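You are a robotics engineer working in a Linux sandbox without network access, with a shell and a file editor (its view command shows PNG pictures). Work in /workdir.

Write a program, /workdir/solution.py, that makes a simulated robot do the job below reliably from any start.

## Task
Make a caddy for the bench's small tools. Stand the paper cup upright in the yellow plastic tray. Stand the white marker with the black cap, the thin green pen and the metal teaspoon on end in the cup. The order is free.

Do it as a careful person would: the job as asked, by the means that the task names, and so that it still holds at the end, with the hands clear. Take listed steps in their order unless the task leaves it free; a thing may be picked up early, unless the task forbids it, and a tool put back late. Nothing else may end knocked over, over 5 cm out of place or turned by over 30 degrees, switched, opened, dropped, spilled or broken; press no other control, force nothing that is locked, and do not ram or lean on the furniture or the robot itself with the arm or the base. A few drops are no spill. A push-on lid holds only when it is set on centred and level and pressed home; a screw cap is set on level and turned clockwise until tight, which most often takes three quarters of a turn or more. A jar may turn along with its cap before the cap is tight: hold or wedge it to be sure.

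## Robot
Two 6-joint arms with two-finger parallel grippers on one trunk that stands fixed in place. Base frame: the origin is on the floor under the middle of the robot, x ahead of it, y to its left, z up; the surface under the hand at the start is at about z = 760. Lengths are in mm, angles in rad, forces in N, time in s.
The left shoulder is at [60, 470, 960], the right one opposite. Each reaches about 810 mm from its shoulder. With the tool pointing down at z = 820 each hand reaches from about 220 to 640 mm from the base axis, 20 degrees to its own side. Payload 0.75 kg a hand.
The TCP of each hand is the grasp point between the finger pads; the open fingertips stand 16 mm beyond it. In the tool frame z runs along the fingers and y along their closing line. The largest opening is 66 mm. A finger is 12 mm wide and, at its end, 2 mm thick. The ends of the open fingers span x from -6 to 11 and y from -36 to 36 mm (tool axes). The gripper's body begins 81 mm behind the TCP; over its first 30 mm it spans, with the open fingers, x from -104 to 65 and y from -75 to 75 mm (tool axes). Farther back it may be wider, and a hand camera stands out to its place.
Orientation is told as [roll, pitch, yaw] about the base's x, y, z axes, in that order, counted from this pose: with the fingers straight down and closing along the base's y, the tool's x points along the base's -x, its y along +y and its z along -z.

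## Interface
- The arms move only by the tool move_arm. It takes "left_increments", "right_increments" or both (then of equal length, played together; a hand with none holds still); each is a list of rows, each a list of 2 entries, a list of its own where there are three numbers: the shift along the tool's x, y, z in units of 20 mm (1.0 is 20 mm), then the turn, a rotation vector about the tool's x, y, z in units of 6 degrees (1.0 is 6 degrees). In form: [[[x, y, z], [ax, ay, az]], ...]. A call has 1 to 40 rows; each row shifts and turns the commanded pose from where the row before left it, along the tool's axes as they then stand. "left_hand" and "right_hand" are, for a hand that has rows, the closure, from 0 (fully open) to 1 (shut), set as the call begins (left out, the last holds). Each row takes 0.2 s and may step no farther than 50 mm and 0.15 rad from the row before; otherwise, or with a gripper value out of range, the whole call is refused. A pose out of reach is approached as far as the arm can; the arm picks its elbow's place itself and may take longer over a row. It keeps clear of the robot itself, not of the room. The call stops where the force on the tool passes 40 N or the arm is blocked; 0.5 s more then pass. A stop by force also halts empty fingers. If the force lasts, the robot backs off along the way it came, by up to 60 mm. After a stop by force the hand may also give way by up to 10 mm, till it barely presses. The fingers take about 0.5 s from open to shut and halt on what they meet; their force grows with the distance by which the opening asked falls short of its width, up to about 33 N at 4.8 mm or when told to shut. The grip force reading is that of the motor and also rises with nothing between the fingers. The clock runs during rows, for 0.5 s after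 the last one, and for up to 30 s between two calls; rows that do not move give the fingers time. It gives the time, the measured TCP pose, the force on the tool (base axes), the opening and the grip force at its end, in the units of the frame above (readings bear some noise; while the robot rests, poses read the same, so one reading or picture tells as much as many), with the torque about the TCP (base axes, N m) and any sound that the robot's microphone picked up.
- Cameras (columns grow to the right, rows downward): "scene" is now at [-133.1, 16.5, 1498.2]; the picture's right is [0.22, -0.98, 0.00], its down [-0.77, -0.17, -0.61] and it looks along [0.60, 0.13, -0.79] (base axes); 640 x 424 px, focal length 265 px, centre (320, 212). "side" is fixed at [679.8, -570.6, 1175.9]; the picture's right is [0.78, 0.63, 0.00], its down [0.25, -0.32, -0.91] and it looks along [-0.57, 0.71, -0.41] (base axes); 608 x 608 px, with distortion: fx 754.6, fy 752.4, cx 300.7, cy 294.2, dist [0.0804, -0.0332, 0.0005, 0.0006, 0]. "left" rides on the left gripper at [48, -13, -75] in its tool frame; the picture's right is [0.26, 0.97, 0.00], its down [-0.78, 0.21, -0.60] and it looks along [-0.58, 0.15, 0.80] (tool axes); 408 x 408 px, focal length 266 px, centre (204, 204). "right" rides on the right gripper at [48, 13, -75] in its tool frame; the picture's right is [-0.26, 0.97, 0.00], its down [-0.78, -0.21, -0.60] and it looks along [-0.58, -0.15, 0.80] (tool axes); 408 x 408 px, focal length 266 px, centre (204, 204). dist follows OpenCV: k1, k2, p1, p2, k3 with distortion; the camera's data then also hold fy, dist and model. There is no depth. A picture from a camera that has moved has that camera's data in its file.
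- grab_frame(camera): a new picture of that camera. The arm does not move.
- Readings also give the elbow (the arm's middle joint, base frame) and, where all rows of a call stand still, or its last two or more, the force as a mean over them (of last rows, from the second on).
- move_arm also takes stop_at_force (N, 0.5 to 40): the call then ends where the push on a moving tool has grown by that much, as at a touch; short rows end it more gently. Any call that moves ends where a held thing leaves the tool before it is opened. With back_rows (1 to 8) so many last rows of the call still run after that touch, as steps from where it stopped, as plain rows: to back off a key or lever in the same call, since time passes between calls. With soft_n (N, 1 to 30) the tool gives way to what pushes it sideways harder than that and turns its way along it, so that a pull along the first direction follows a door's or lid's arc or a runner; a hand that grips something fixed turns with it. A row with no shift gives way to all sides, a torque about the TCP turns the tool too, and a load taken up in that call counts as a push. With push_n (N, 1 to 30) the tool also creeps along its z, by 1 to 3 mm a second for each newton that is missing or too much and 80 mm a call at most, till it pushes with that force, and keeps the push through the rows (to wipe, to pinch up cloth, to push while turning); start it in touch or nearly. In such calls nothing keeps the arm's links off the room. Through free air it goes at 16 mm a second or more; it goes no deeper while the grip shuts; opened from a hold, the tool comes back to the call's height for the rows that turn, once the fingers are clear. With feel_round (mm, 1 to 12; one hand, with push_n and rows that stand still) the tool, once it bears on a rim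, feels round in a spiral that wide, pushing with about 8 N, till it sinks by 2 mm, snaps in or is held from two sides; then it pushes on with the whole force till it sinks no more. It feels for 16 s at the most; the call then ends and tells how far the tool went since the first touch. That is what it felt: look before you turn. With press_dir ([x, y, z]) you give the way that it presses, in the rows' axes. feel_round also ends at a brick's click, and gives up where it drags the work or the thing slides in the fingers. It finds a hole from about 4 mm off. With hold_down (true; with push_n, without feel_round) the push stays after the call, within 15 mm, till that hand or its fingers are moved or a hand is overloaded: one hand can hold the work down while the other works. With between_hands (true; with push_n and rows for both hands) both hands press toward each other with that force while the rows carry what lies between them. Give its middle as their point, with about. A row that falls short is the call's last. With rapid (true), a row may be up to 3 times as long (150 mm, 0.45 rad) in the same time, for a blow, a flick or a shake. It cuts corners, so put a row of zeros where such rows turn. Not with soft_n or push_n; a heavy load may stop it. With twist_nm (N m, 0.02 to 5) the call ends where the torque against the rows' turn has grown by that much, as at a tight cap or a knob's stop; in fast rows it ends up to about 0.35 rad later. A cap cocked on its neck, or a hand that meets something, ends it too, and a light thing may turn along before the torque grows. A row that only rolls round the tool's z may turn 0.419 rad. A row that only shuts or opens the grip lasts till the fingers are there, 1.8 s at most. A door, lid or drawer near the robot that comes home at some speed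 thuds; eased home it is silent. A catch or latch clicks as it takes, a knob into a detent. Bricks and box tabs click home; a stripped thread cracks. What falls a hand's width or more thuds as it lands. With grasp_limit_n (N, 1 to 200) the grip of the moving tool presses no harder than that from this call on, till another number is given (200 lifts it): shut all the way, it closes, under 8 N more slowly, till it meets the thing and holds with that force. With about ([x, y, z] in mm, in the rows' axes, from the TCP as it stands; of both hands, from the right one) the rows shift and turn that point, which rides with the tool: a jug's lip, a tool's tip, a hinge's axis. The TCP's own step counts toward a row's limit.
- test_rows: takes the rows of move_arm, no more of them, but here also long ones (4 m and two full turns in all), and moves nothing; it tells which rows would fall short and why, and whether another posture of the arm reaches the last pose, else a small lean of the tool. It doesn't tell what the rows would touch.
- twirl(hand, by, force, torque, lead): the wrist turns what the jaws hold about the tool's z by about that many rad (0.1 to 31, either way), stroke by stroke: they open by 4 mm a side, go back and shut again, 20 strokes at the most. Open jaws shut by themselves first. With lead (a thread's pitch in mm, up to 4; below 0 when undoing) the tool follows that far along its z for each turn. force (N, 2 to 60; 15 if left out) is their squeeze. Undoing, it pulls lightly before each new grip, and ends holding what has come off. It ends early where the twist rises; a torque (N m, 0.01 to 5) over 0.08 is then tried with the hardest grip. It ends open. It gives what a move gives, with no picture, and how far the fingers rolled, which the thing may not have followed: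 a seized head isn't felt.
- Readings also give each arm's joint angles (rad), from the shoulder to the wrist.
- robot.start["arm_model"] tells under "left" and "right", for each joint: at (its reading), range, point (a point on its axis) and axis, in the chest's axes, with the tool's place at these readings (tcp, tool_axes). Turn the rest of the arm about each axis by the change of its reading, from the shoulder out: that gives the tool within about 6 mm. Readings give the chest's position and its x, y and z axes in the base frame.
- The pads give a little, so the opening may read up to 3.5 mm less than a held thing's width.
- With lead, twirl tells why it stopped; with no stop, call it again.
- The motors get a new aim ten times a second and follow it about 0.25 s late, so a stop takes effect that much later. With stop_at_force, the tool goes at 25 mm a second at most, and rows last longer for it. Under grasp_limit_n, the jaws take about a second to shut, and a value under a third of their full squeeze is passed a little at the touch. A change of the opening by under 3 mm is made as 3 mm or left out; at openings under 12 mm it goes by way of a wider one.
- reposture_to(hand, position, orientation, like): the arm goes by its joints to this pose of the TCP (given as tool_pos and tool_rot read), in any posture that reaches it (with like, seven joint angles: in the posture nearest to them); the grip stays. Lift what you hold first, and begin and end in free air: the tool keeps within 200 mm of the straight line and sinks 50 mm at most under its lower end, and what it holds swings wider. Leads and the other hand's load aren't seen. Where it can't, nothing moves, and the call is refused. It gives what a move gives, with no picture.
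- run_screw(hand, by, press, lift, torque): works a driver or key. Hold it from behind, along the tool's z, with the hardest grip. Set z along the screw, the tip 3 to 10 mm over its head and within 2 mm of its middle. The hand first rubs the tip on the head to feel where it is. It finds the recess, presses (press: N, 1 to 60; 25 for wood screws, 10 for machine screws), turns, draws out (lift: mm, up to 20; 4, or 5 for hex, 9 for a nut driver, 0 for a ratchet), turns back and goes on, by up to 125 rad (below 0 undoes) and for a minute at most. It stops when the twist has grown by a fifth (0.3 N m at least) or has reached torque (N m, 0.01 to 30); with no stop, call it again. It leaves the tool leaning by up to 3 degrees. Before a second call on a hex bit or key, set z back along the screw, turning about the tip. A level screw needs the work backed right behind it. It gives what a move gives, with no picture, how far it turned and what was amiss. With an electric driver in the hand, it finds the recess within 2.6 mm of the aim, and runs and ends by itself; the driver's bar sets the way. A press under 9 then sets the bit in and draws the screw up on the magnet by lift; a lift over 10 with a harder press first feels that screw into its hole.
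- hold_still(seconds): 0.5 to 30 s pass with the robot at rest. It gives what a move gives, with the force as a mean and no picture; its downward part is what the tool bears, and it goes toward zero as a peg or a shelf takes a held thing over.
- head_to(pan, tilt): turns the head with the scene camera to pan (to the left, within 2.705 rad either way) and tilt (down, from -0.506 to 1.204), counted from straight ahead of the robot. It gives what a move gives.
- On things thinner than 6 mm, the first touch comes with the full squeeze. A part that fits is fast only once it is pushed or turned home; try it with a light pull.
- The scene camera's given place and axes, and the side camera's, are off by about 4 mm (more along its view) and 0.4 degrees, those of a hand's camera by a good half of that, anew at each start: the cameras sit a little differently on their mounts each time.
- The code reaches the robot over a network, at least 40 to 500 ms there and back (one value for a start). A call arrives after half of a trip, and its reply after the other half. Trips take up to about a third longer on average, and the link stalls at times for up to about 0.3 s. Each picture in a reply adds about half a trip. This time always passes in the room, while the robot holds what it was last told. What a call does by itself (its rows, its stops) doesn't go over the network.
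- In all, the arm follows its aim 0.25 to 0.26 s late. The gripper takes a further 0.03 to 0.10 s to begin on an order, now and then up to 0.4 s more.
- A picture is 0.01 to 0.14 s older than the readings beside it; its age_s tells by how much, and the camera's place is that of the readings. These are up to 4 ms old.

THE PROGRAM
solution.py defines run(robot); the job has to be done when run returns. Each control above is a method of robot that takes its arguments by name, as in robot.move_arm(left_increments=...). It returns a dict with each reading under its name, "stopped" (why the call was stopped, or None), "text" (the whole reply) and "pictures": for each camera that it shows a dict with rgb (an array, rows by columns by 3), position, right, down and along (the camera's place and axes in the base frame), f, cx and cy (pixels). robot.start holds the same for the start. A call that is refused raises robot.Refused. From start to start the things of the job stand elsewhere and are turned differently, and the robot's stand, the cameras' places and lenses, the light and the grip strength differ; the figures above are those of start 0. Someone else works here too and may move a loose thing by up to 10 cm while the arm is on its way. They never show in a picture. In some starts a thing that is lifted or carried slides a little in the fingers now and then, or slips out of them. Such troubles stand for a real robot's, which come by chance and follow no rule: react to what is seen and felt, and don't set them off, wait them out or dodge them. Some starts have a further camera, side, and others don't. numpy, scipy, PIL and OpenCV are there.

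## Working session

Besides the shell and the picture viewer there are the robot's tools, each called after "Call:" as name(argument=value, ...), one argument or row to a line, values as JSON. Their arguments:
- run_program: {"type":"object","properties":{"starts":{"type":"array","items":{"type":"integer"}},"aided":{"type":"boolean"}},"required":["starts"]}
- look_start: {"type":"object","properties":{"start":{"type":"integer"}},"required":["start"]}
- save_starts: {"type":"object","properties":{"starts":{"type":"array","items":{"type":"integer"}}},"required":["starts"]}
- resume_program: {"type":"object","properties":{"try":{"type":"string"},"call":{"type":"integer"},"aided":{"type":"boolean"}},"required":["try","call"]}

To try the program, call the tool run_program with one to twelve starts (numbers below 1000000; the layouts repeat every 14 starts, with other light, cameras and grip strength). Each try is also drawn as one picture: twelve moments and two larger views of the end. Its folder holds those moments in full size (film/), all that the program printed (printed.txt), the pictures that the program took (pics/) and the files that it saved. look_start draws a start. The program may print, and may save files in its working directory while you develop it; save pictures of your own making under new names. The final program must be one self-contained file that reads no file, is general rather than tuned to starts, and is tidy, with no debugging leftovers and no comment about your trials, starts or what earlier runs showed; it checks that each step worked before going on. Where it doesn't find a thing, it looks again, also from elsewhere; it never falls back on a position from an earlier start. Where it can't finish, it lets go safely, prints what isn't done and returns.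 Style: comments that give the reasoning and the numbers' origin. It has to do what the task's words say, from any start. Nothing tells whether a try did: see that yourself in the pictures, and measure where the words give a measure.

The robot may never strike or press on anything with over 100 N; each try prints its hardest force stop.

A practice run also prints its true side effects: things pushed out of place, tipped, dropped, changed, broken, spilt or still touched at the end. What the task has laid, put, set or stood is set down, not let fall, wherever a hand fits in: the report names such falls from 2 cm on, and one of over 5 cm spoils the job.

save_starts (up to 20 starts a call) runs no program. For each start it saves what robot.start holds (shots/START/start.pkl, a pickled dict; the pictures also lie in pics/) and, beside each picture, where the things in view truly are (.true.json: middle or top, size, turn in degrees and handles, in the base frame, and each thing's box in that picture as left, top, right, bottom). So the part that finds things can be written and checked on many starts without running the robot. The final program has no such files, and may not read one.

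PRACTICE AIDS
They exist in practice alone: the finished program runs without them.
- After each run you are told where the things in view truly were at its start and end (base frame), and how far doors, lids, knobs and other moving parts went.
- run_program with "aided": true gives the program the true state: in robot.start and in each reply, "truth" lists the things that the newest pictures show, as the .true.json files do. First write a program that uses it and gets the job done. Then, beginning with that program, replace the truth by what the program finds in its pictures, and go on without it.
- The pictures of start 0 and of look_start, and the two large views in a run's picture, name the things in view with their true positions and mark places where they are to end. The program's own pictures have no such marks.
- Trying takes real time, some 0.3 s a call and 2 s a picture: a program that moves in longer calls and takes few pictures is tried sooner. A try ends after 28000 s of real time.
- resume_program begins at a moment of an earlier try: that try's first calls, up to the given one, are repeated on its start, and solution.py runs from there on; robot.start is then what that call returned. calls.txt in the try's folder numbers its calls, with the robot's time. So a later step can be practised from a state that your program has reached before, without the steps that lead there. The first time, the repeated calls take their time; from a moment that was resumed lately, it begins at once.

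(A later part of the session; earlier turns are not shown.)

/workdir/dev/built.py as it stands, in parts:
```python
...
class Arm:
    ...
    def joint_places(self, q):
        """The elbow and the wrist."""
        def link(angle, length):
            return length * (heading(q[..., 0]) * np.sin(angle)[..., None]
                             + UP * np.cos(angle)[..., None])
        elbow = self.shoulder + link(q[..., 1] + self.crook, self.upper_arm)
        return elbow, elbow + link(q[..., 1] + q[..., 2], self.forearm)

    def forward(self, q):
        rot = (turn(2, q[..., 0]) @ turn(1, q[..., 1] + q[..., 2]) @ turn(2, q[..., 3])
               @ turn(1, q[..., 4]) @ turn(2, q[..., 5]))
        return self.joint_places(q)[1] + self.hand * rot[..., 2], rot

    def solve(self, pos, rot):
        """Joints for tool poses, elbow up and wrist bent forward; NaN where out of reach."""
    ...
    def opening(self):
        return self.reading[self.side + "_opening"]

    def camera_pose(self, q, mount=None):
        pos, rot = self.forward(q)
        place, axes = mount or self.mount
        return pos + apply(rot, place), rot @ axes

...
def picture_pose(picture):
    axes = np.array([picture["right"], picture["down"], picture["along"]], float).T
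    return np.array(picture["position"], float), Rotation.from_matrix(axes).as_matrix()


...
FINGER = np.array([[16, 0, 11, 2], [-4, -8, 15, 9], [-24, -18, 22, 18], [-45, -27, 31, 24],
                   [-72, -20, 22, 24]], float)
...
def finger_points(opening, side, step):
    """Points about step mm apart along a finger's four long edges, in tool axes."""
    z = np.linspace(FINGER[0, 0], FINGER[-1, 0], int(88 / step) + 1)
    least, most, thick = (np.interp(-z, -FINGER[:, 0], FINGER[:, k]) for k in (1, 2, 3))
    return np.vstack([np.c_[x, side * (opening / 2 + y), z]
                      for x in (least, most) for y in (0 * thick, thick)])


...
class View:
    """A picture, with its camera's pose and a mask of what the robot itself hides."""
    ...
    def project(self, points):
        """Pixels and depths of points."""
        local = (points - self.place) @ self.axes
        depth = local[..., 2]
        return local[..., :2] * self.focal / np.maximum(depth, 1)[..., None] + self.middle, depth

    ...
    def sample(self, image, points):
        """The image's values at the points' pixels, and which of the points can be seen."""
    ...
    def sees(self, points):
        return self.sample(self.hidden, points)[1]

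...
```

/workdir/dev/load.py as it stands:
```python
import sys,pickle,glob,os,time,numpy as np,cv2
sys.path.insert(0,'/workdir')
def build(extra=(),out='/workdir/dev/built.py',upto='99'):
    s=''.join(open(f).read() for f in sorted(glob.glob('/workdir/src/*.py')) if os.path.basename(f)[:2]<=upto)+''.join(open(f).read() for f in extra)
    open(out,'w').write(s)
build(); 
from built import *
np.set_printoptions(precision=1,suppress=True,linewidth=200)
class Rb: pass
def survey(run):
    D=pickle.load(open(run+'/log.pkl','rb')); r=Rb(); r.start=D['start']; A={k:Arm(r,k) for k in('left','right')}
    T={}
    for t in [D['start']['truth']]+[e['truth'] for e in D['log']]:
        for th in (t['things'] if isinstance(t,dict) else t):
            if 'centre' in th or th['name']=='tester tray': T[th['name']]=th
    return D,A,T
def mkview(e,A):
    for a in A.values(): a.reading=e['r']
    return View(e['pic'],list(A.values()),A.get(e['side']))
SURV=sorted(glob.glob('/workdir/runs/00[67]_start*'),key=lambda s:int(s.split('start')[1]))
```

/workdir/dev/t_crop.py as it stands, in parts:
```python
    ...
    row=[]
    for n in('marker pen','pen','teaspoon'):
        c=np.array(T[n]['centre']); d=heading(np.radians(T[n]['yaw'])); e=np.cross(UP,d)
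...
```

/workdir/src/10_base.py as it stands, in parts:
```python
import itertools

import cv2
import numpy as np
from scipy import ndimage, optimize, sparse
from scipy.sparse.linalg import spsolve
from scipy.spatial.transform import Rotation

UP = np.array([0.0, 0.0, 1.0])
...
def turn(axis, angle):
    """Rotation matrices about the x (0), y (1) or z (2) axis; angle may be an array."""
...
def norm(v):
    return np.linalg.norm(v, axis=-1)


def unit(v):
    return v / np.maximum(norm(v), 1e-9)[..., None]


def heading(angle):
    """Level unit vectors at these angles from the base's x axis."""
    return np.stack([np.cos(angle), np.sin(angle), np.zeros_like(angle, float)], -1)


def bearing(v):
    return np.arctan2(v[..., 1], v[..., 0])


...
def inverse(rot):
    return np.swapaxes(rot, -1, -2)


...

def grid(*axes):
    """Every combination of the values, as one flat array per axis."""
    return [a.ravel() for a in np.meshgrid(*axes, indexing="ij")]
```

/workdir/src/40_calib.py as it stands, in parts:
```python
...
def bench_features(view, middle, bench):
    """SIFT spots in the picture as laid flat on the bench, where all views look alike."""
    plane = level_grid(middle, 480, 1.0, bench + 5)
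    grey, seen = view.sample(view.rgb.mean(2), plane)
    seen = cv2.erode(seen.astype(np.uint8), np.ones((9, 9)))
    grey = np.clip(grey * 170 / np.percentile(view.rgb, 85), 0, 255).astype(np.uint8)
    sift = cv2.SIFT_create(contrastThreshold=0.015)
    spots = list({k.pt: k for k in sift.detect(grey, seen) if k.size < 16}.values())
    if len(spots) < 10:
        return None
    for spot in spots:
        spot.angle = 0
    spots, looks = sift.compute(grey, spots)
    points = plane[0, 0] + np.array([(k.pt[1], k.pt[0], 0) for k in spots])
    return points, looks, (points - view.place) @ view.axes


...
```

View /workdir/v/a.png

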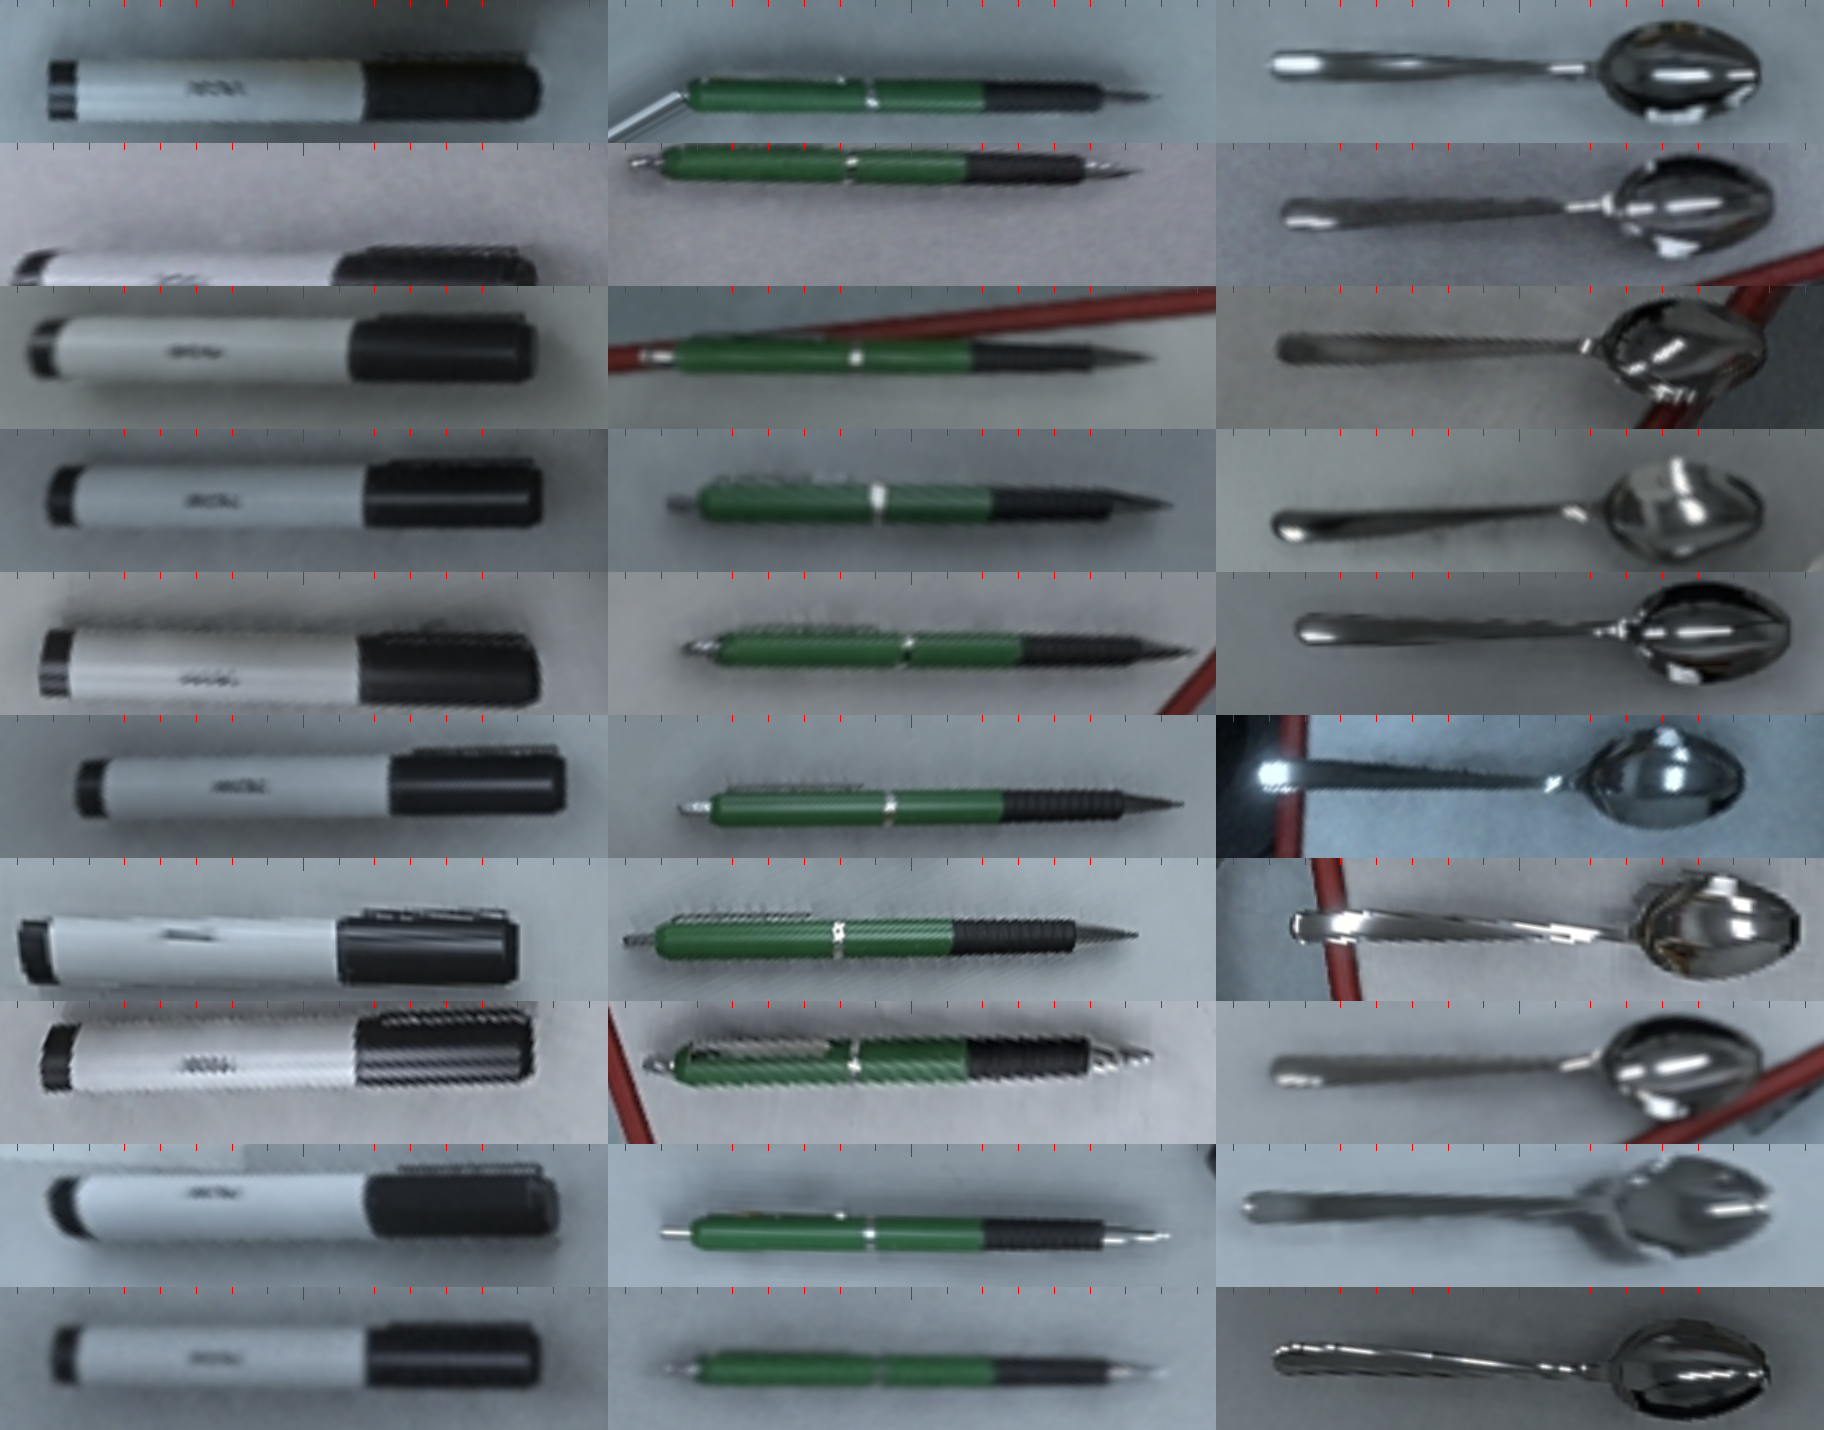

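```bash
cd /workdir/dev && cat > t_feat.py <<'E'
from load import *
def ramp(v,a,b): return np.clip((v-a)/(b-a),0,1)
def feats(v):
    rgb=cv2.GaussianBlur(v.rgb,(0,0),0.7)
    low=rgb.min(2); free=v.hidden==0
    white=np.median(rgb[free&(low>=np.percentile(low[free],70))],0)
    bal=rgb/white; r,g,b=np.moveaxis(bal,2,0); grey=bal.mean(2)
    top=bal.max(2)+0.08
    colour=ramp((bal.max(2)-bal.min(2))/top,0.15,0.3)
    yellow=ramp((np.minimum(r,g)-b)/top,0.2,0.4)*ramp((r-g)/top,0.32,0.22)*ramp((g-r)/top,0.15,0.05)
    green=ramp((g-np.maximum(r,b))/top,0.04,0.2)
    brown=ramp((r-g)/top,0.06,0.14)*ramp((g-b)/top,0.04,0.1)*ramp((g-b)/top,0.45,0.3)
    loc=cv2.medianBlur(np.clip(np.where(free,grey,0.85)*150,1,255).astype(np.uint8),91)/np.float32(150)
    black=ramp(grey/np.maximum(loc,0.5),0.65,0.35)*(1-colour)
    metal=ramp(abs(np.log(grey/np.maximum(loc,0.5))),0.1,0.4)*(1-colour)
    metal=cv2.morphologyEx(metal.astype(np.float32),cv2.MORPH_CLOSE,np.ones((3,3)))
    gx,gy=np.gradient(grey); e=np.hypot(gx,gy)/(grey+0.2)
    edge=e/(e+0.025)
    return yellow,green,brown,black,metal,edge
rows=[]
for k,side,tag in [(0,'right','4'),(1,'right','5'),(3,'right','9'),(7,'left','6'),(9,'right','6'),(10,'left','7')]:
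    D,A,T=survey(SURV[k]); e=[e for e in D['log'] if e['side']==side and e['tag']==tag][0]; v=mkview(e,A)
    y,g,b,k_,m,ed=feats(v)
    f=(v.hidden==0)[...,None]
    rows.append(np.vstack([v.rgb,np.dstack([y+b,y+g+0.3*b,k_])*255*f,np.dstack([m]*3)*255*f,np.dstack([ed]*3)*255*f]))
cv2.imwrite('/workdir/v/a.png',cv2.resize(np.clip(np.hstack(rows),0,255).astype(np.uint8)[...,::-1],None,fx=0.82,fy=0.82,interpolation=cv2.INTER_AREA))
E
python t_feat.py
```

```text
(no output)
```

View /workdir/v/a.png

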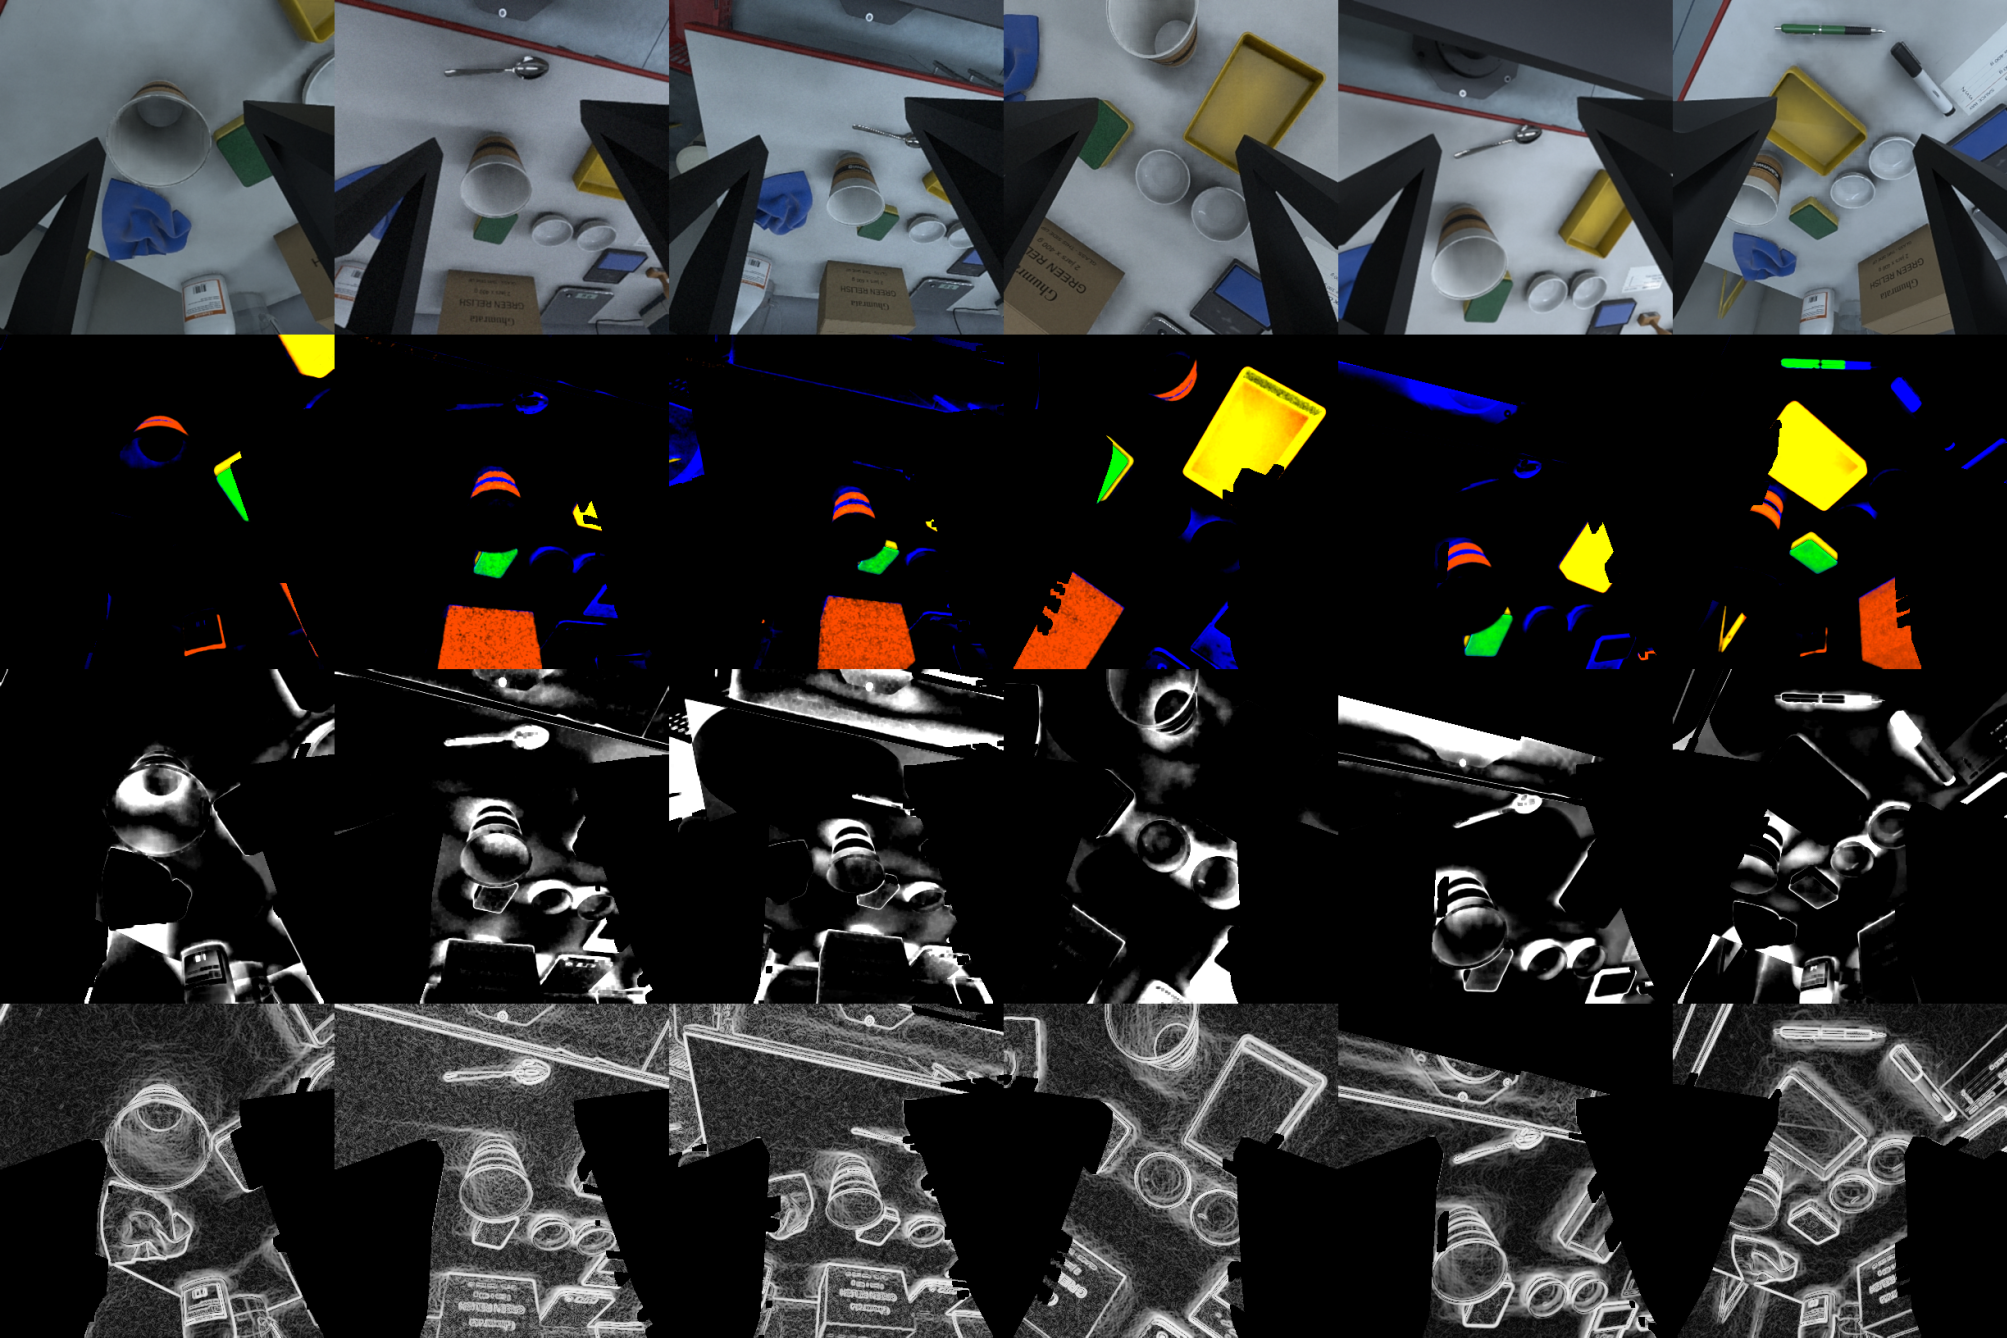

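```bash
cd /workdir/dev && cat > t_fing.py <<'E'
from load import *
import built
S={}
for run in SURV:
    D,A,T=survey(run)
    for k,a in A.items():
        ims=[np.array(e['pic']['rgb']).max(2)/np.percentile(e['pic']['rgb'],85) for e in D['log'] if e['side']==k]
        if ims: S.setdefault(k,[]).append(np.percentile(ims,80,axis=0)<0.42)
pickle.dump(S,open('sil.pkl','wb'))
D,A,T=survey(SURV[0]); out=[]
if len(sys.argv)>1: built.FINGER[:]=eval(sys.argv[1])
for k,a in A.items():
    im=(255-np.mean(S[k],0)*200).astype(np.uint8); im=cv2.cvtColor(cv2.resize(im,None,fx=2,fy=2),cv2.COLOR_GRAY2BGR)
    V=View(D['start']['pictures'][k],list(A.values()),a); p,R=a.pose
    for s in(-1,1):
        px,_=V.project(p+finger_points(66,s,4)@R.T); n=len(px)//4
        for i,u in enumerate(px): cv2.circle(im,(int(u[0]*2+1),int(u[1]*2+1)),2,[(255,0,0),(0,180,0),(0,0,255),(255,0,255)][i//n],-1)
    out.append(im)
cv2.imwrite('/workdir/v/a.png',np.hstack(out))
E
python t_fing.py
```

```text
(no output)
```

View /workdir/v/a.png

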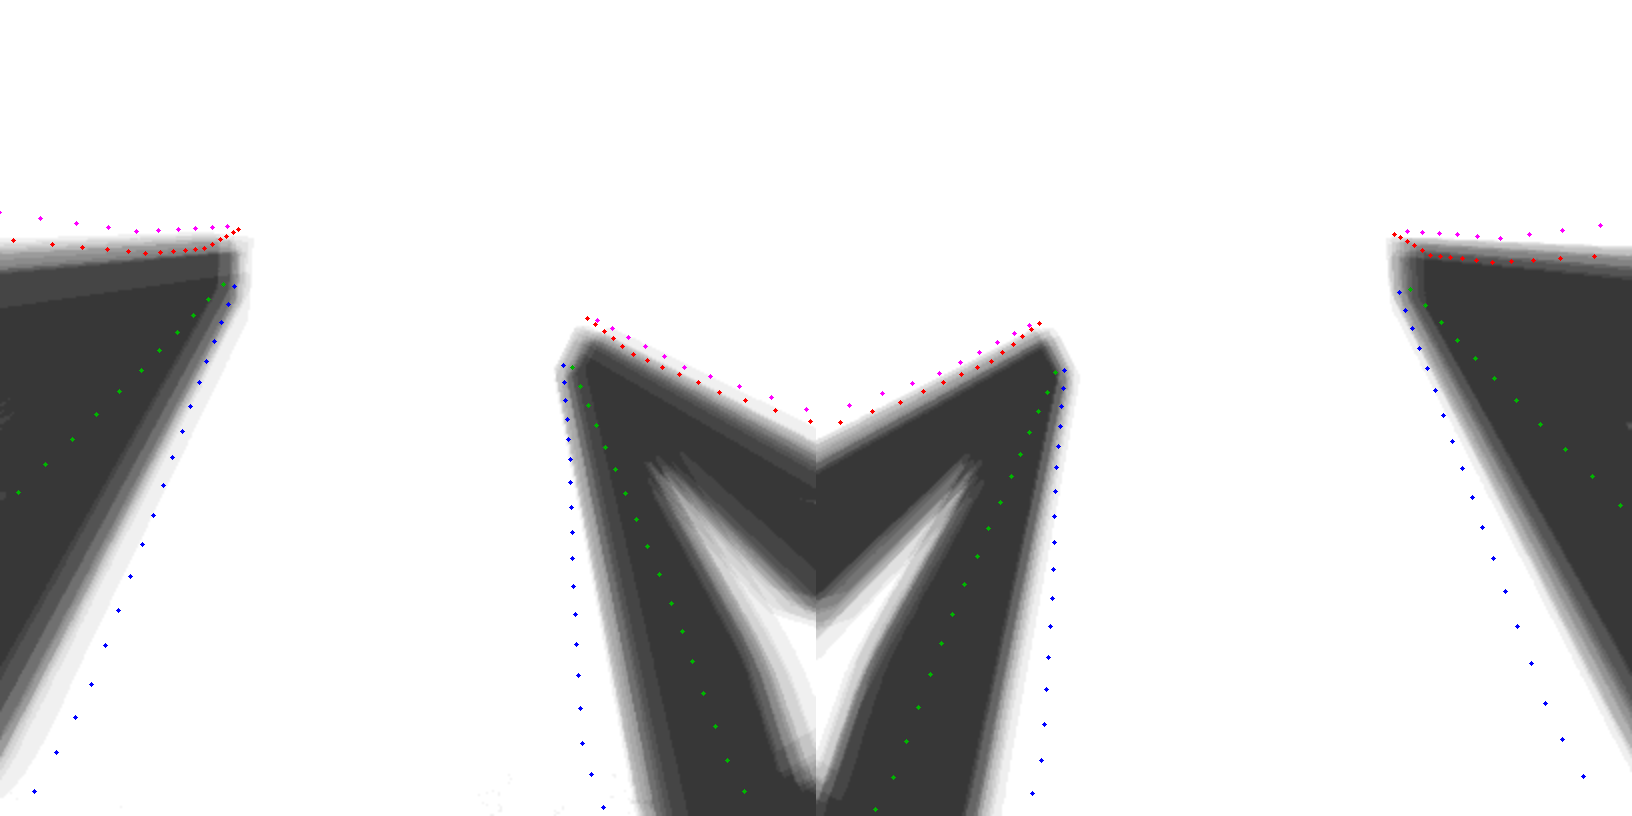

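```bash
cd /workdir/dev && cat > t_fing2.py <<'E'
from load import *
S=pickle.load(open('sil.pkl','rb'))
D,A,T=survey(SURV[0])
M={}
for k in A:
    m=(np.mean(S[k],0)>0.5).astype(np.uint8); n,l=cv2.connectedComponents(m); o=np.zeros_like(m)
    for i in range(1,n):
        if (l==i).sum()>3000: cv2.fillConvexPoly(o,cv2.convexHull(np.argwhere(l==i)[:,::-1].astype(np.int32)),1)
    M[k]=cv2.resize(o,None,fx=4,fy=4,interpolation=cv2.INTER_NEAREST)
def mask(x,k):
    zt,x0,x1,th,X0,X1,fl,TH=x; a=A[k]; place,axes=a.given_mount; o=np.zeros_like(M[k])
    for s in(-1,1):
        P=np.array([(xx,s*(33+y),z) for z,xs,ys in((zt,(x0,x1),(0,th)),(-50,(X0,X1),(fl,TH))) for xx in xs for y in ys])
        L=(P-place)@axes; px=(L[:,:2]/L[:,2:]*266+204)*4-0.5
        cv2.fillConvexPoly(o,cv2.convexHull(px.round().astype(np.int32)),1)
    return o
def cost(x): return sum((mask(x,k)!=M[k]).sum() for k in A)/16+3*(x[3]-2)**2
x=np.array([16,0,10,2,-25,28,5,25.])
for i in range(3):
    r=optimize.minimize(cost,x,method='Nelder-Mead',options=dict(initial_simplex=np.vstack([x,x+np.eye(8)*2]),maxfev=700)); x=r.x; print(x,r.fun)
E
python t_fing2.py
```

```text
[ 18.6  -1.3   6.9   2.7 -24.7  22.3   6.4  28.9] 3109.147991800292
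[ 18.3  -0.3   6.6   2.3 -24.9  22.5   6.5  29.9] 3021.763317896702
[ 18.1  -0.7   6.8   3.3 -25.2  21.9   6.6  30.9] 2919.334164481572
```

```bash
cd /workdir && python - <<'E'
s=open('src/10_base.py').read()
s=s.replace("import itertools\n","import functools\nimport itertools\n").replace("from scipy import ndimage, optimize, sparse\nfrom scipy.sparse.linalg import spsolve\n","from scipy import ndimage\n")
s=s.replace('''def grid(*axes):''','''def ramp(value, zero, one):
    """0 at zero, 1 at one, and no more or less beyond them."""
    return np.clip((value - zero) / (one - zero), 0, 1)


def grid(*axes):''')
open('src/10_base.py','w').write(s)
E
cat > src/30_view.py <<'E'


# ---------------------------------------------------------------------------- the robot's shape

# A finger's cross-sections in tool axes, fitted to its outline in the hand cameras: z, least
# and most x, and how far its inner and outer face lie beyond half the opening.
FINGER = np.array([[16, -2, 8, 0, 3], [-50, -25, 22, 6, 30], [-72, -22, 20, 6, 30]], float)
FINGERTIP = np.array([3.0, 0.0, 16.0])  # midway between the fingers' ends
# The robot's own table: its front edge, half width and top (the shoulders are 127 mm higher).
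STAND_FRONT, STAND_HALF_WIDTH, STAND_TOP = 170.0, 600.0, 833.0


def finger_points(opening, side, step):
    """Points about step mm apart along a finger's four long edges, in tool axes."""
    z = np.linspace(FINGER[0, 0], FINGER[-1, 0], int(88 / step) + 1)
    least, most, inner, outer = (np.interp(-z, -FINGER[:, 0], edge) for edge in FINGER.T[1:])
    return np.vstack([np.c_[x, side * (opening / 2 + y), z]
                      for x in (least, most) for y in (inner, outer)])


def body_balls(arm):
    """Balls (x, y, z, radius) in tool axes that hold the gripper behind its fingers."""
    rail = [(x, y, -86, 17) for x in (-9, 11) for y in np.linspace(-62, 62, 7)]
    housing = [(-82, 0, -113, 30), (-48, 0, -118, 20), (-10, 0, -118, 36)]
    wrist = [(0, 0, z, 36) for z in (-150, -175, -200)]
    camera = [(x, arm.mount[0][1], -81, r) for x, r in ((34, 8), (55, 13))]
    return np.array(rail + housing + wrist + camera, float)


def arm_balls(arm, q):
    """Middles and radii of balls that hold the arm but for its fingers, in the base frame."""
    pos, rot = arm.forward(q)
    elbow, wrist = (p[..., None, :] for p in arm.joint_places(q))
    body = body_balls(arm)
    share = np.linspace(0, 1, 8)[:, None]
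    middles = [pos[..., None, :] + body[:, :3] @ inverse(rot), elbow + share * (wrist - elbow),
               arm.shoulder + share * (elbow - arm.shoulder)]
    return np.concatenate(middles, -2), np.r_[body[:, 3], np.full(16, 42.0)]


# ---------------------------------------------------------------------------- pictures

YELLOW, GREEN, BROWN, BLACK, PALE, METAL, EDGE, GREY = range(8)


class View:
    """A picture, with its camera's pose, as maps of how yellow, green, ... each pixel is."""

    def __init__(self, picture, arms, owner=None):
        self.rgb = np.asarray(picture["rgb"], np.float32) + 1
        self.focal = picture["f"]
        self.middle = np.array([picture["cx"], picture["cy"]]) - 0.5
        self.place, self.axes = picture_pose(picture)
        self.owner = owner
        if owner:
            # The camera's given pose is the freshest reading of the arm's motors.
            rot = self.axes @ owner.given_mount[1].T
            self.motors = owner.solve(self.place - rot @ owner.given_mount[0], rot)
            self.update_pose()
        self.free = self.robot_mask(arms) == 0
        # The maps lie side by side, NaN where the robot is in the way and in a column between.
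        maps = np.where(self.free, self.feature_maps(), np.nan)
        maps = np.pad(maps, ((0, 0), (0, 0), (1, 1)), constant_values=np.nan)
        self.maps = np.hstack(list(maps)).astype(np.float32)

    def update_pose(self):
        self.place, self.axes = self.owner.camera_pose(self.motors + self.owner.offsets)

    def project(self, points):
        """Pixels and depths of points."""
        local = (points - self.place) @ self.axes
        depth = local[..., 2]
        return local[..., :2] * self.focal / np.maximum(depth, 1)[..., None] + self.middle, depth

    def read(self, points, feature):
        """A feature (one for all, or one for each) at the points; NaN where they are unseen."""
        pixels, depth = self.project(points)
        width = self.rgb.shape[1]
        column = np.where(depth > 20, np.clip(pixels[..., 0], -1, width), -1)
        flat = np.stack([column + 1 + feature * (width + 2), np.clip(pixels[..., 1], -2, 999)], -1)
        table = np.resize(flat.astype(np.float32), (depth.size // 1024 + 1, 1024, 2))
        values = cv2.remap(self.maps, table, None, cv2.INTER_LINEAR, borderValue=np.nan)
        return values.ravel()[:depth.size].reshape(depth.shape)

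    def outline(self, points):
        """A mask of the convex hull of those of the points that are before the camera."""
        mask = np.zeros(self.rgb.shape[:2], np.uint8)
        pixels, depth = self.project(points)
        if (depth > 8).sum() > 2:
            cv2.fillConvexPoly(mask, cv2.convexHull(pixels[depth > 8].round().astype(np.int32)), 1)
        return mask

    def robot_mask(self, arms):
        x, y, z = grid(np.linspace(-300, STAND_FRONT, 12),
                       np.linspace(-1, 1, 25) * STAND_HALF_WIDTH, [STAND_TOP - 50, STAND_TOP])
        mask = self.outline(np.c_[x, y, z])
        for arm in arms:
            own = arm is self.owner
            q = self.motors + arm.offsets if own else arm.joints
            pos, rot = arm.forward(q)
            for side in (-1, 1):
                mask |= self.outline(pos + finger_points(arm.opening, side, 3) @ rot.T)
            if not own:
                middles, radii = arm_balls(arm, q)
                for pixel, depth, radius in zip(*self.project(middles), radii):
                    if depth > radius:
                        cv2.circle(mask, tuple(int(v) for v in pixel),
                                   int(radius * self.focal / depth), 1, -1)
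        if not self.owner:
            return cv2.dilate(mask, np.ones((3, 3)))
        # A hand camera sits up to 4 mm off its given place, which is 12 pixels at the fingers.
        # In that margin they are told from the bench by their blackness.
        grown = cv2.dilate(mask, cv2.getStructuringElement(cv2.MORPH_ELLIPSE, (25, 25)))
        value = cv2.GaussianBlur(self.rgb, (0, 0), 1).max(2)
        black = (value < 0.4 * np.percentile(value[grown == 0], 80)).astype(np.uint8)
        black = cv2.morphologyEx(black, cv2.MORPH_OPEN, np.ones((3, 3)))
        return cv2.dilate(black & grown | cv2.erode(mask, np.ones((5, 5))), np.ones((5, 5)))

    def feature_maps(self):
        """Colours are taken against the bench's white, which cancels the light and the cast.

        Each ramp runs between what the thing and what its look-alikes show in the pictures.
        """
        rgb = cv2.GaussianBlur(self.rgb, (0, 0), 0.7)
        least = rgb.min(2)
        rgb = rgb / np.median(rgb[self.free & (least >= np.percentile(least[self.free], 75))], 0)
        scale = rgb.max(2) + 0.08  # the addition keeps the grain of dark pixels colourless
        r, g, b = np.moveaxis(rgb, 2, 0) / scale
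        plain = ramp(np.ptp(rgb, axis=2) / scale, 0.3, 0.15)
        grey = rgb.mean(2)
        around = np.clip(np.where(self.free, grey, 0.85) * 150, 1, 255).astype(np.uint8)
        shade = grey / np.maximum(cv2.medianBlur(around, 91) / 150, 0.5)
        # Bare metal mirrors the room: it is much darker or brighter than what is round it.
        metal = cv2.morphologyEx(ramp(abs(np.log(shade)), 0.1, 0.4) * plain, cv2.MORPH_CLOSE,
                                 np.ones((3, 3)))
        slope = np.hypot(*np.gradient(grey)) / (grey + 0.2)
        return np.array([
            ramp(np.minimum(r, g) - b, 0.2, 0.4) * ramp(abs(r - g - 0.05), 0.28, 0.18),
            ramp(g - np.maximum(r, b), 0.04, 0.2),
            ramp(r - g, 0.06, 0.14) * ramp(abs(g - b - 0.2), 0.2, 0.1),
            ramp(shade, 0.65, 0.35) * plain,
            ramp(shade, 0.4, 0.7) * plain,
            metal,
            slope / (slope + 0.025),
            grey])


def level_grid(middle, half, step, z):
    """A square grid of points on a level plane; rows run along x, columns along y."""
    offsets = np.arange(-half, half + step / 2, step)
    x, y = np.meshgrid(middle[0] + offsets, middle[1] + offsets, indexing="ij")
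    return np.dstack([x, y, np.full_like(x, z)])


def pooled(readings):
    """The mean of several views' readings, leaving out the unseen; 0 where none sees."""
    readings = np.array(readings)
    return np.nansum(readings, 0) / np.maximum((~np.isnan(readings)).sum(0), 1)
E
python - <<'E'
s=open('/workdir/src/40_calib.py').read()
s=s.replace('''    grey, seen = view.sample(view.rgb.mean(2), plane)
    seen = cv2.erode(seen.astype(np.uint8), np.ones((9, 9)))
    grey = np.clip(grey * 170 / np.percentile(view.rgb, 85), 0, 255).astype(np.uint8)
''','''    grey = view.read(plane, GREY)
    seen = cv2.erode(np.isfinite(grey).astype(np.uint8), np.ones((13, 13)))
    grey = np.clip(np.nan_to_num(grey, nan=0.85) * 170, 0, 255).astype(np.uint8)
''')
open('/workdir/src/40_calib.py','w').write(s)
E
cat > src/50_things.py <<'E'


# ---------------------------------------------------------------------------- the things

BENCH = 760.0  # the bench's height as the task gives it; touch and sight correct it


class Kind:
    """What a thing looks like, as parts that are each a list of probes.

    A probe is (along, across, front, feature, sign): a point by the thing's middle where the
    feature should be there (+1) or not (-1). A round thing always turns its front to the camera.
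    """

    def __init__(self, name, length, height, parts, is_round=True):
        self.name, self.length, self.height, self.is_round = name, length, height, is_round
        probes = np.vstack(parts)
        self.points, self.features, signs = probes[:, :3], probes[:, 3].astype(int), probes[:, 4]
        member = np.repeat(np.eye(len(parts)), [len(part) for part in parts], 0)
        self.weights = sum(sign * alike / np.maximum(alike.sum(0), 1) for sign in (1, -1)
                           for alike in [member * (signs == sign)[:, None]])

    def probe_points(self, view, middles, ways):
        front = view.place - middles if self.is_round else UP
        across = unit(np.cross(front, ways))
        axes = np.stack([ways, across, np.cross(ways, across)], -2)
        return middles[..., None, :] + self.points @ axes

    def part_scores(self, views, middles, ways, within=None):
        """How well each part fits at each pose: 0 for bare bench, 1 at the very best."""
        readings = []
        for view in views:
            points = self.probe_points(view, middles, ways)
            values = view.read(points, self.features)
            readings.append(np.where(within.hides(points, view.place), np.nan, values)
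                            if within else values)
        return pooled(readings) @ self.weights

    def score(self, views, middles, ways):
        return fair_mean(self.part_scores(views, middles, ways), -1)


def fair_mean(parts, axis):
    """A mean in which the worst part counts most, so that all parts have to be there."""
    return 0.6 * parts.mean(axis) + 0.4 * parts.min(axis)


def probes(along, across, front, feature, sign):
    return np.stack(np.broadcast_arrays(along, across, front, feature, sign), -1).reshape(-1, 5)


def stripe(stations, half_widths, feature, outside=True):
    """Probes 2 mm within and 2.5 mm without the outline of a part of a rod."""
    first, last = stations[0], stations[-1]
    along = np.linspace(first + 2, last - 2, int((last - first) / 9) + 2)[:, None]
    half = np.interp(along, stations, half_widths)
    inner = probes(along, (half - 2) * np.array([-1, 0, 1]), 0, feature, 1)
    ends = probes(np.array([[first - 2.5], [last + 2.5]]), np.array([-2, 2]), 0, feature, -1)
    beside = probes(along, (half + 2.5) * np.array([-1, 1]), 0, feature, -1)
    return np.vstack([inner, ends, beside]) if outside else inner


def ring(along, radius, feature, sign, degrees=np.arange(0, 360, 10)):
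    angles = np.radians(degrees)
    return probes(along, radius * np.sin(angles), radius * np.cos(angles), feature, sign)


def frame(half_length, half_width, front, sign):
    share = np.linspace(-0.85, 0.85, 6)[:, None]
    both = np.array([-1, 1])
    return np.vstack([probes(share * half_length, both * half_width, front, YELLOW, sign),
                      probes(both * half_length, share * half_width, front, YELLOW, sign)])


# All sizes are measured on the things. A rod's way points to its cap, point or bowl, the
# cup's to its mouth, the tray's along its length.
TRAY_HALF, TRAY_HEIGHT, TRAY_FLOOR = np.array([75.0, 55.0]), 35.0, 4.0
CUP_FOOT, CUP_RIM, CUP_HEIGHT, CUP_FLOOR = 29.0, 44.0, 112.0, 5.0


def cup_radius(along):
    """The cup's radius at a distance from its middle toward its mouth."""
    return (CUP_FOOT + CUP_RIM) / 2 + (CUP_RIM - CUP_FOOT) * along / CUP_HEIGHT


TRAY = Kind("yellow tray", 150, TRAY_HEIGHT / 2, [np.vstack(
    [frame(*(TRAY_HALF - 2.5 * sign), 17, sign) for sign in (1, -1)]
    + [frame(*(TRAY_HALF - 3 - 2.5 * sign), -16, sign) for sign in (1, -1)])], is_round=False)
CUP = Kind("paper cup", CUP_HEIGHT, CUP_HEIGHT / 2, [
    np.vstack([ring(55, CUP_RIM, EDGE, 1), ring(55, CUP_RIM + 7, EDGE, -1),
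               ring(55, CUP_RIM - 8, EDGE, -1)]),
    np.vstack([ring(along, cup_radius(along), BROWN, 1, np.arange(-45, 46, 15))
               for along in (-20, 20)]
              + [ring(along, cup_radius(along), BROWN, -1, np.arange(-45, 46, 15))
                 for along in (-45, 0, 45)])])
MARKER = Kind("marker", 135, 9, [stripe([17, 67], [9, 9], BLACK),
                                 stripe([-68, -60], [8.5, 8.5], BLACK),
                                 stripe([-58, 15], [7, 7], PALE, outside=False)])
PEN = Kind("pen", 142, 5, [stripe([-62, 20], [4.5, 4.5], GREEN),
                           stripe([20, 53], [4.5, 4.5], BLACK)])
SPOON = Kind("teaspoon", 140, 7, [stripe([-70, -55, 22], [4, 4.5, 3], METAL),
                                  stripe([24, 32, 45, 60, 70], [4, 11.5, 14.5, 11, 3], METAL)])


class Thing:
    def __init__(self, kind, middle, way, score=0.0):
        self.kind, self.middle, self.way, self.score = kind, middle, way, score


# ---------------------------------------------------------------------------- finding things

JITTER = np.vstack([np.zeros(6), np.random.default_rng(0).normal(size=(119, 6))])


def climb(score, start, spread, rounds=9):
    """The best parameters near a start, by ever closer trials; score takes them in rows."""
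    best = np.array(start, float)
    for k in range(rounds):
        trials = best + np.roll(JITTER, k, 1)[:, :len(best)] * np.array(spread) * 0.72 ** k
        values = score(trials)
        best = trials[values.argmax()]
    return best, values.max()


def scan(kind, views, middle, half, count):
    """The likeliest places and bearings of a thing that rests on the bench in a square.

    Its probes are slid over the views as laid flat at the probes' height.
    """
    step, pad = 2.5, 36  # the padding, in cells, holds the longest thing's probes
    points, weights, level = kind.points, kind.weights, BENCH + kind.height
    angles = np.radians(np.arange(0, 180 if kind is TRAY else 360, 5))
    if kind is CUP:  # only its rim is level
        points, weights, level, angles = points[:, 1:], weights[:, :1], BENCH + CUP_HEIGHT, [0]
    plane = level_grid(middle, half + pad * step, step, level)
    used = np.flatnonzero(weights.any(1))
    maps = {feature: pooled([view.read(plane, feature) for view in views]).astype(np.float32)
            for feature in set(kind.features[used])}
    size = len(plane) - 2 * pad
    scores = []
    for angle in angles:
        shifts = np.round(points[:, :2] @ turn(2, angle)[:2, :2].T / step).astype(int) + pad
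        parts = np.zeros((weights.shape[1], size, size), np.float32)
        for probe, part in np.argwhere(weights):
            i, j = shifts[probe]
            cv2.scaleAdd(maps[kind.features[probe]][i:i + size, j:j + size],
                         weights[probe, part], parts[part], parts[part])
        scores.append(fair_mean(parts, 0))
    best, bearings = np.max(scores, 0), np.take(angles, np.argmax(scores, 0))
    peaks = np.argwhere(best == ndimage.maximum_filter(best, 11))
    peaks = peaks[np.argsort(-best[tuple(peaks.T)])[:count]]
    return [(*plane[i + pad, j + pad, :2], bearings[i, j]) for i, j in peaks]


def find_resting(kind, views, middle, half, count=4):
    """Candidates for a thing that rests on the bench in a square, best first."""
    def pose(x):
        middles = np.concatenate([x[..., :2], np.full_like(x[..., :1], BENCH + kind.height)], -1)
        return middles, middles * 0 + UP if kind is CUP else heading(x[..., 2])

    found = []
    for seed in scan(kind, views, middle, half, count):
        best, score = climb(lambda x: kind.score(views, *pose(x)), seed, [3, 3, 0.05])
        found.append(Thing(kind, *pose(best), score))
    return sorted(found, key=lambda thing: -thing.score)
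E
cat > dev/t_det.py <<'E'
from load import *
CAL=pickle.load(open('cal_0123456789.pkl','rb'))
NAME={TRAY:'tray for opened packs',CUP:'paper cup',MARKER:'marker pen',PEN:'pen',SPOON:'teaspoon'}
mode=sys.argv[1]
for run in SURV:
    D,A,T=survey(run); t=time.time()
    for s,a in A.items(): a.offsets,a.mount=CAL[run][s]
    V=[mkview(e,A) for e in D['log'] if (e['side']=='scene')==(mode=='scene')]
    o=[]
    for kind,n in NAME.items():
        F=find_resting(kind,V,np.array(T['tester tray']['top']),400,8 if kind is CUP else 4)
        c=np.array(T[n]['centre']); f=F[0]
        good=[g.score for g in F if norm((g.middle-c)[:2])<25]; bad=[g.score for g in F if norm((g.middle-c)[:2])>=25]
        da=(np.degrees(bearing(f.way))-T[n]['yaw']+90)%180-90 if kind is TRAY else 0 if kind is CUP else (np.degrees(bearing(f.way))-T[n]['yaw']+180)%360-180
        o.append(f"{n[:4]} {max(good+[0]):.2f}/{max(bad+[0]):.2f} {f.middle[0]-c[0]:4.0f}{f.middle[1]-c[1]:4.0f}{da:4.0f}")
    print(run[-2:],' | '.join(o),round(time.time()-t))
E
cd dev && python t_det.py hand && python t_det.py scene
```

```text
Traceback (most recent call last):
  File "/workdir/dev/t_det.py", line 11, in <module>
    F=find_resting(kind,V,np.array(T['tester tray']['top']),400,8 if kind is CUP else 4)
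  File "/workdir/dev/built.py", line 689, in find_resting
    for seed in scan(kind, views, middle, half, count):
                ~~~~^^^^^^^^^^^^^^^^^^^^^^^^^^^^^^^^^^
  File "/workdir/dev/built.py", line 673, in scan
    cv2.scaleAdd(maps[kind.features[probe]][i:i + size, j:j + size],
    ~~~~~~~~~~~~^^^^^^^^^^^^^^^^^^^^^^^^^^^^^^^^^^^^^^^^^^^^^^^^^^^^
cv2.error: OpenCV(4.12.0) /io/opencv/modules/core/src/matmul.dispatch.cpp:657: error: (-215:Assertion failed) src1.size == src2.size in function 'scaleAdd'
```

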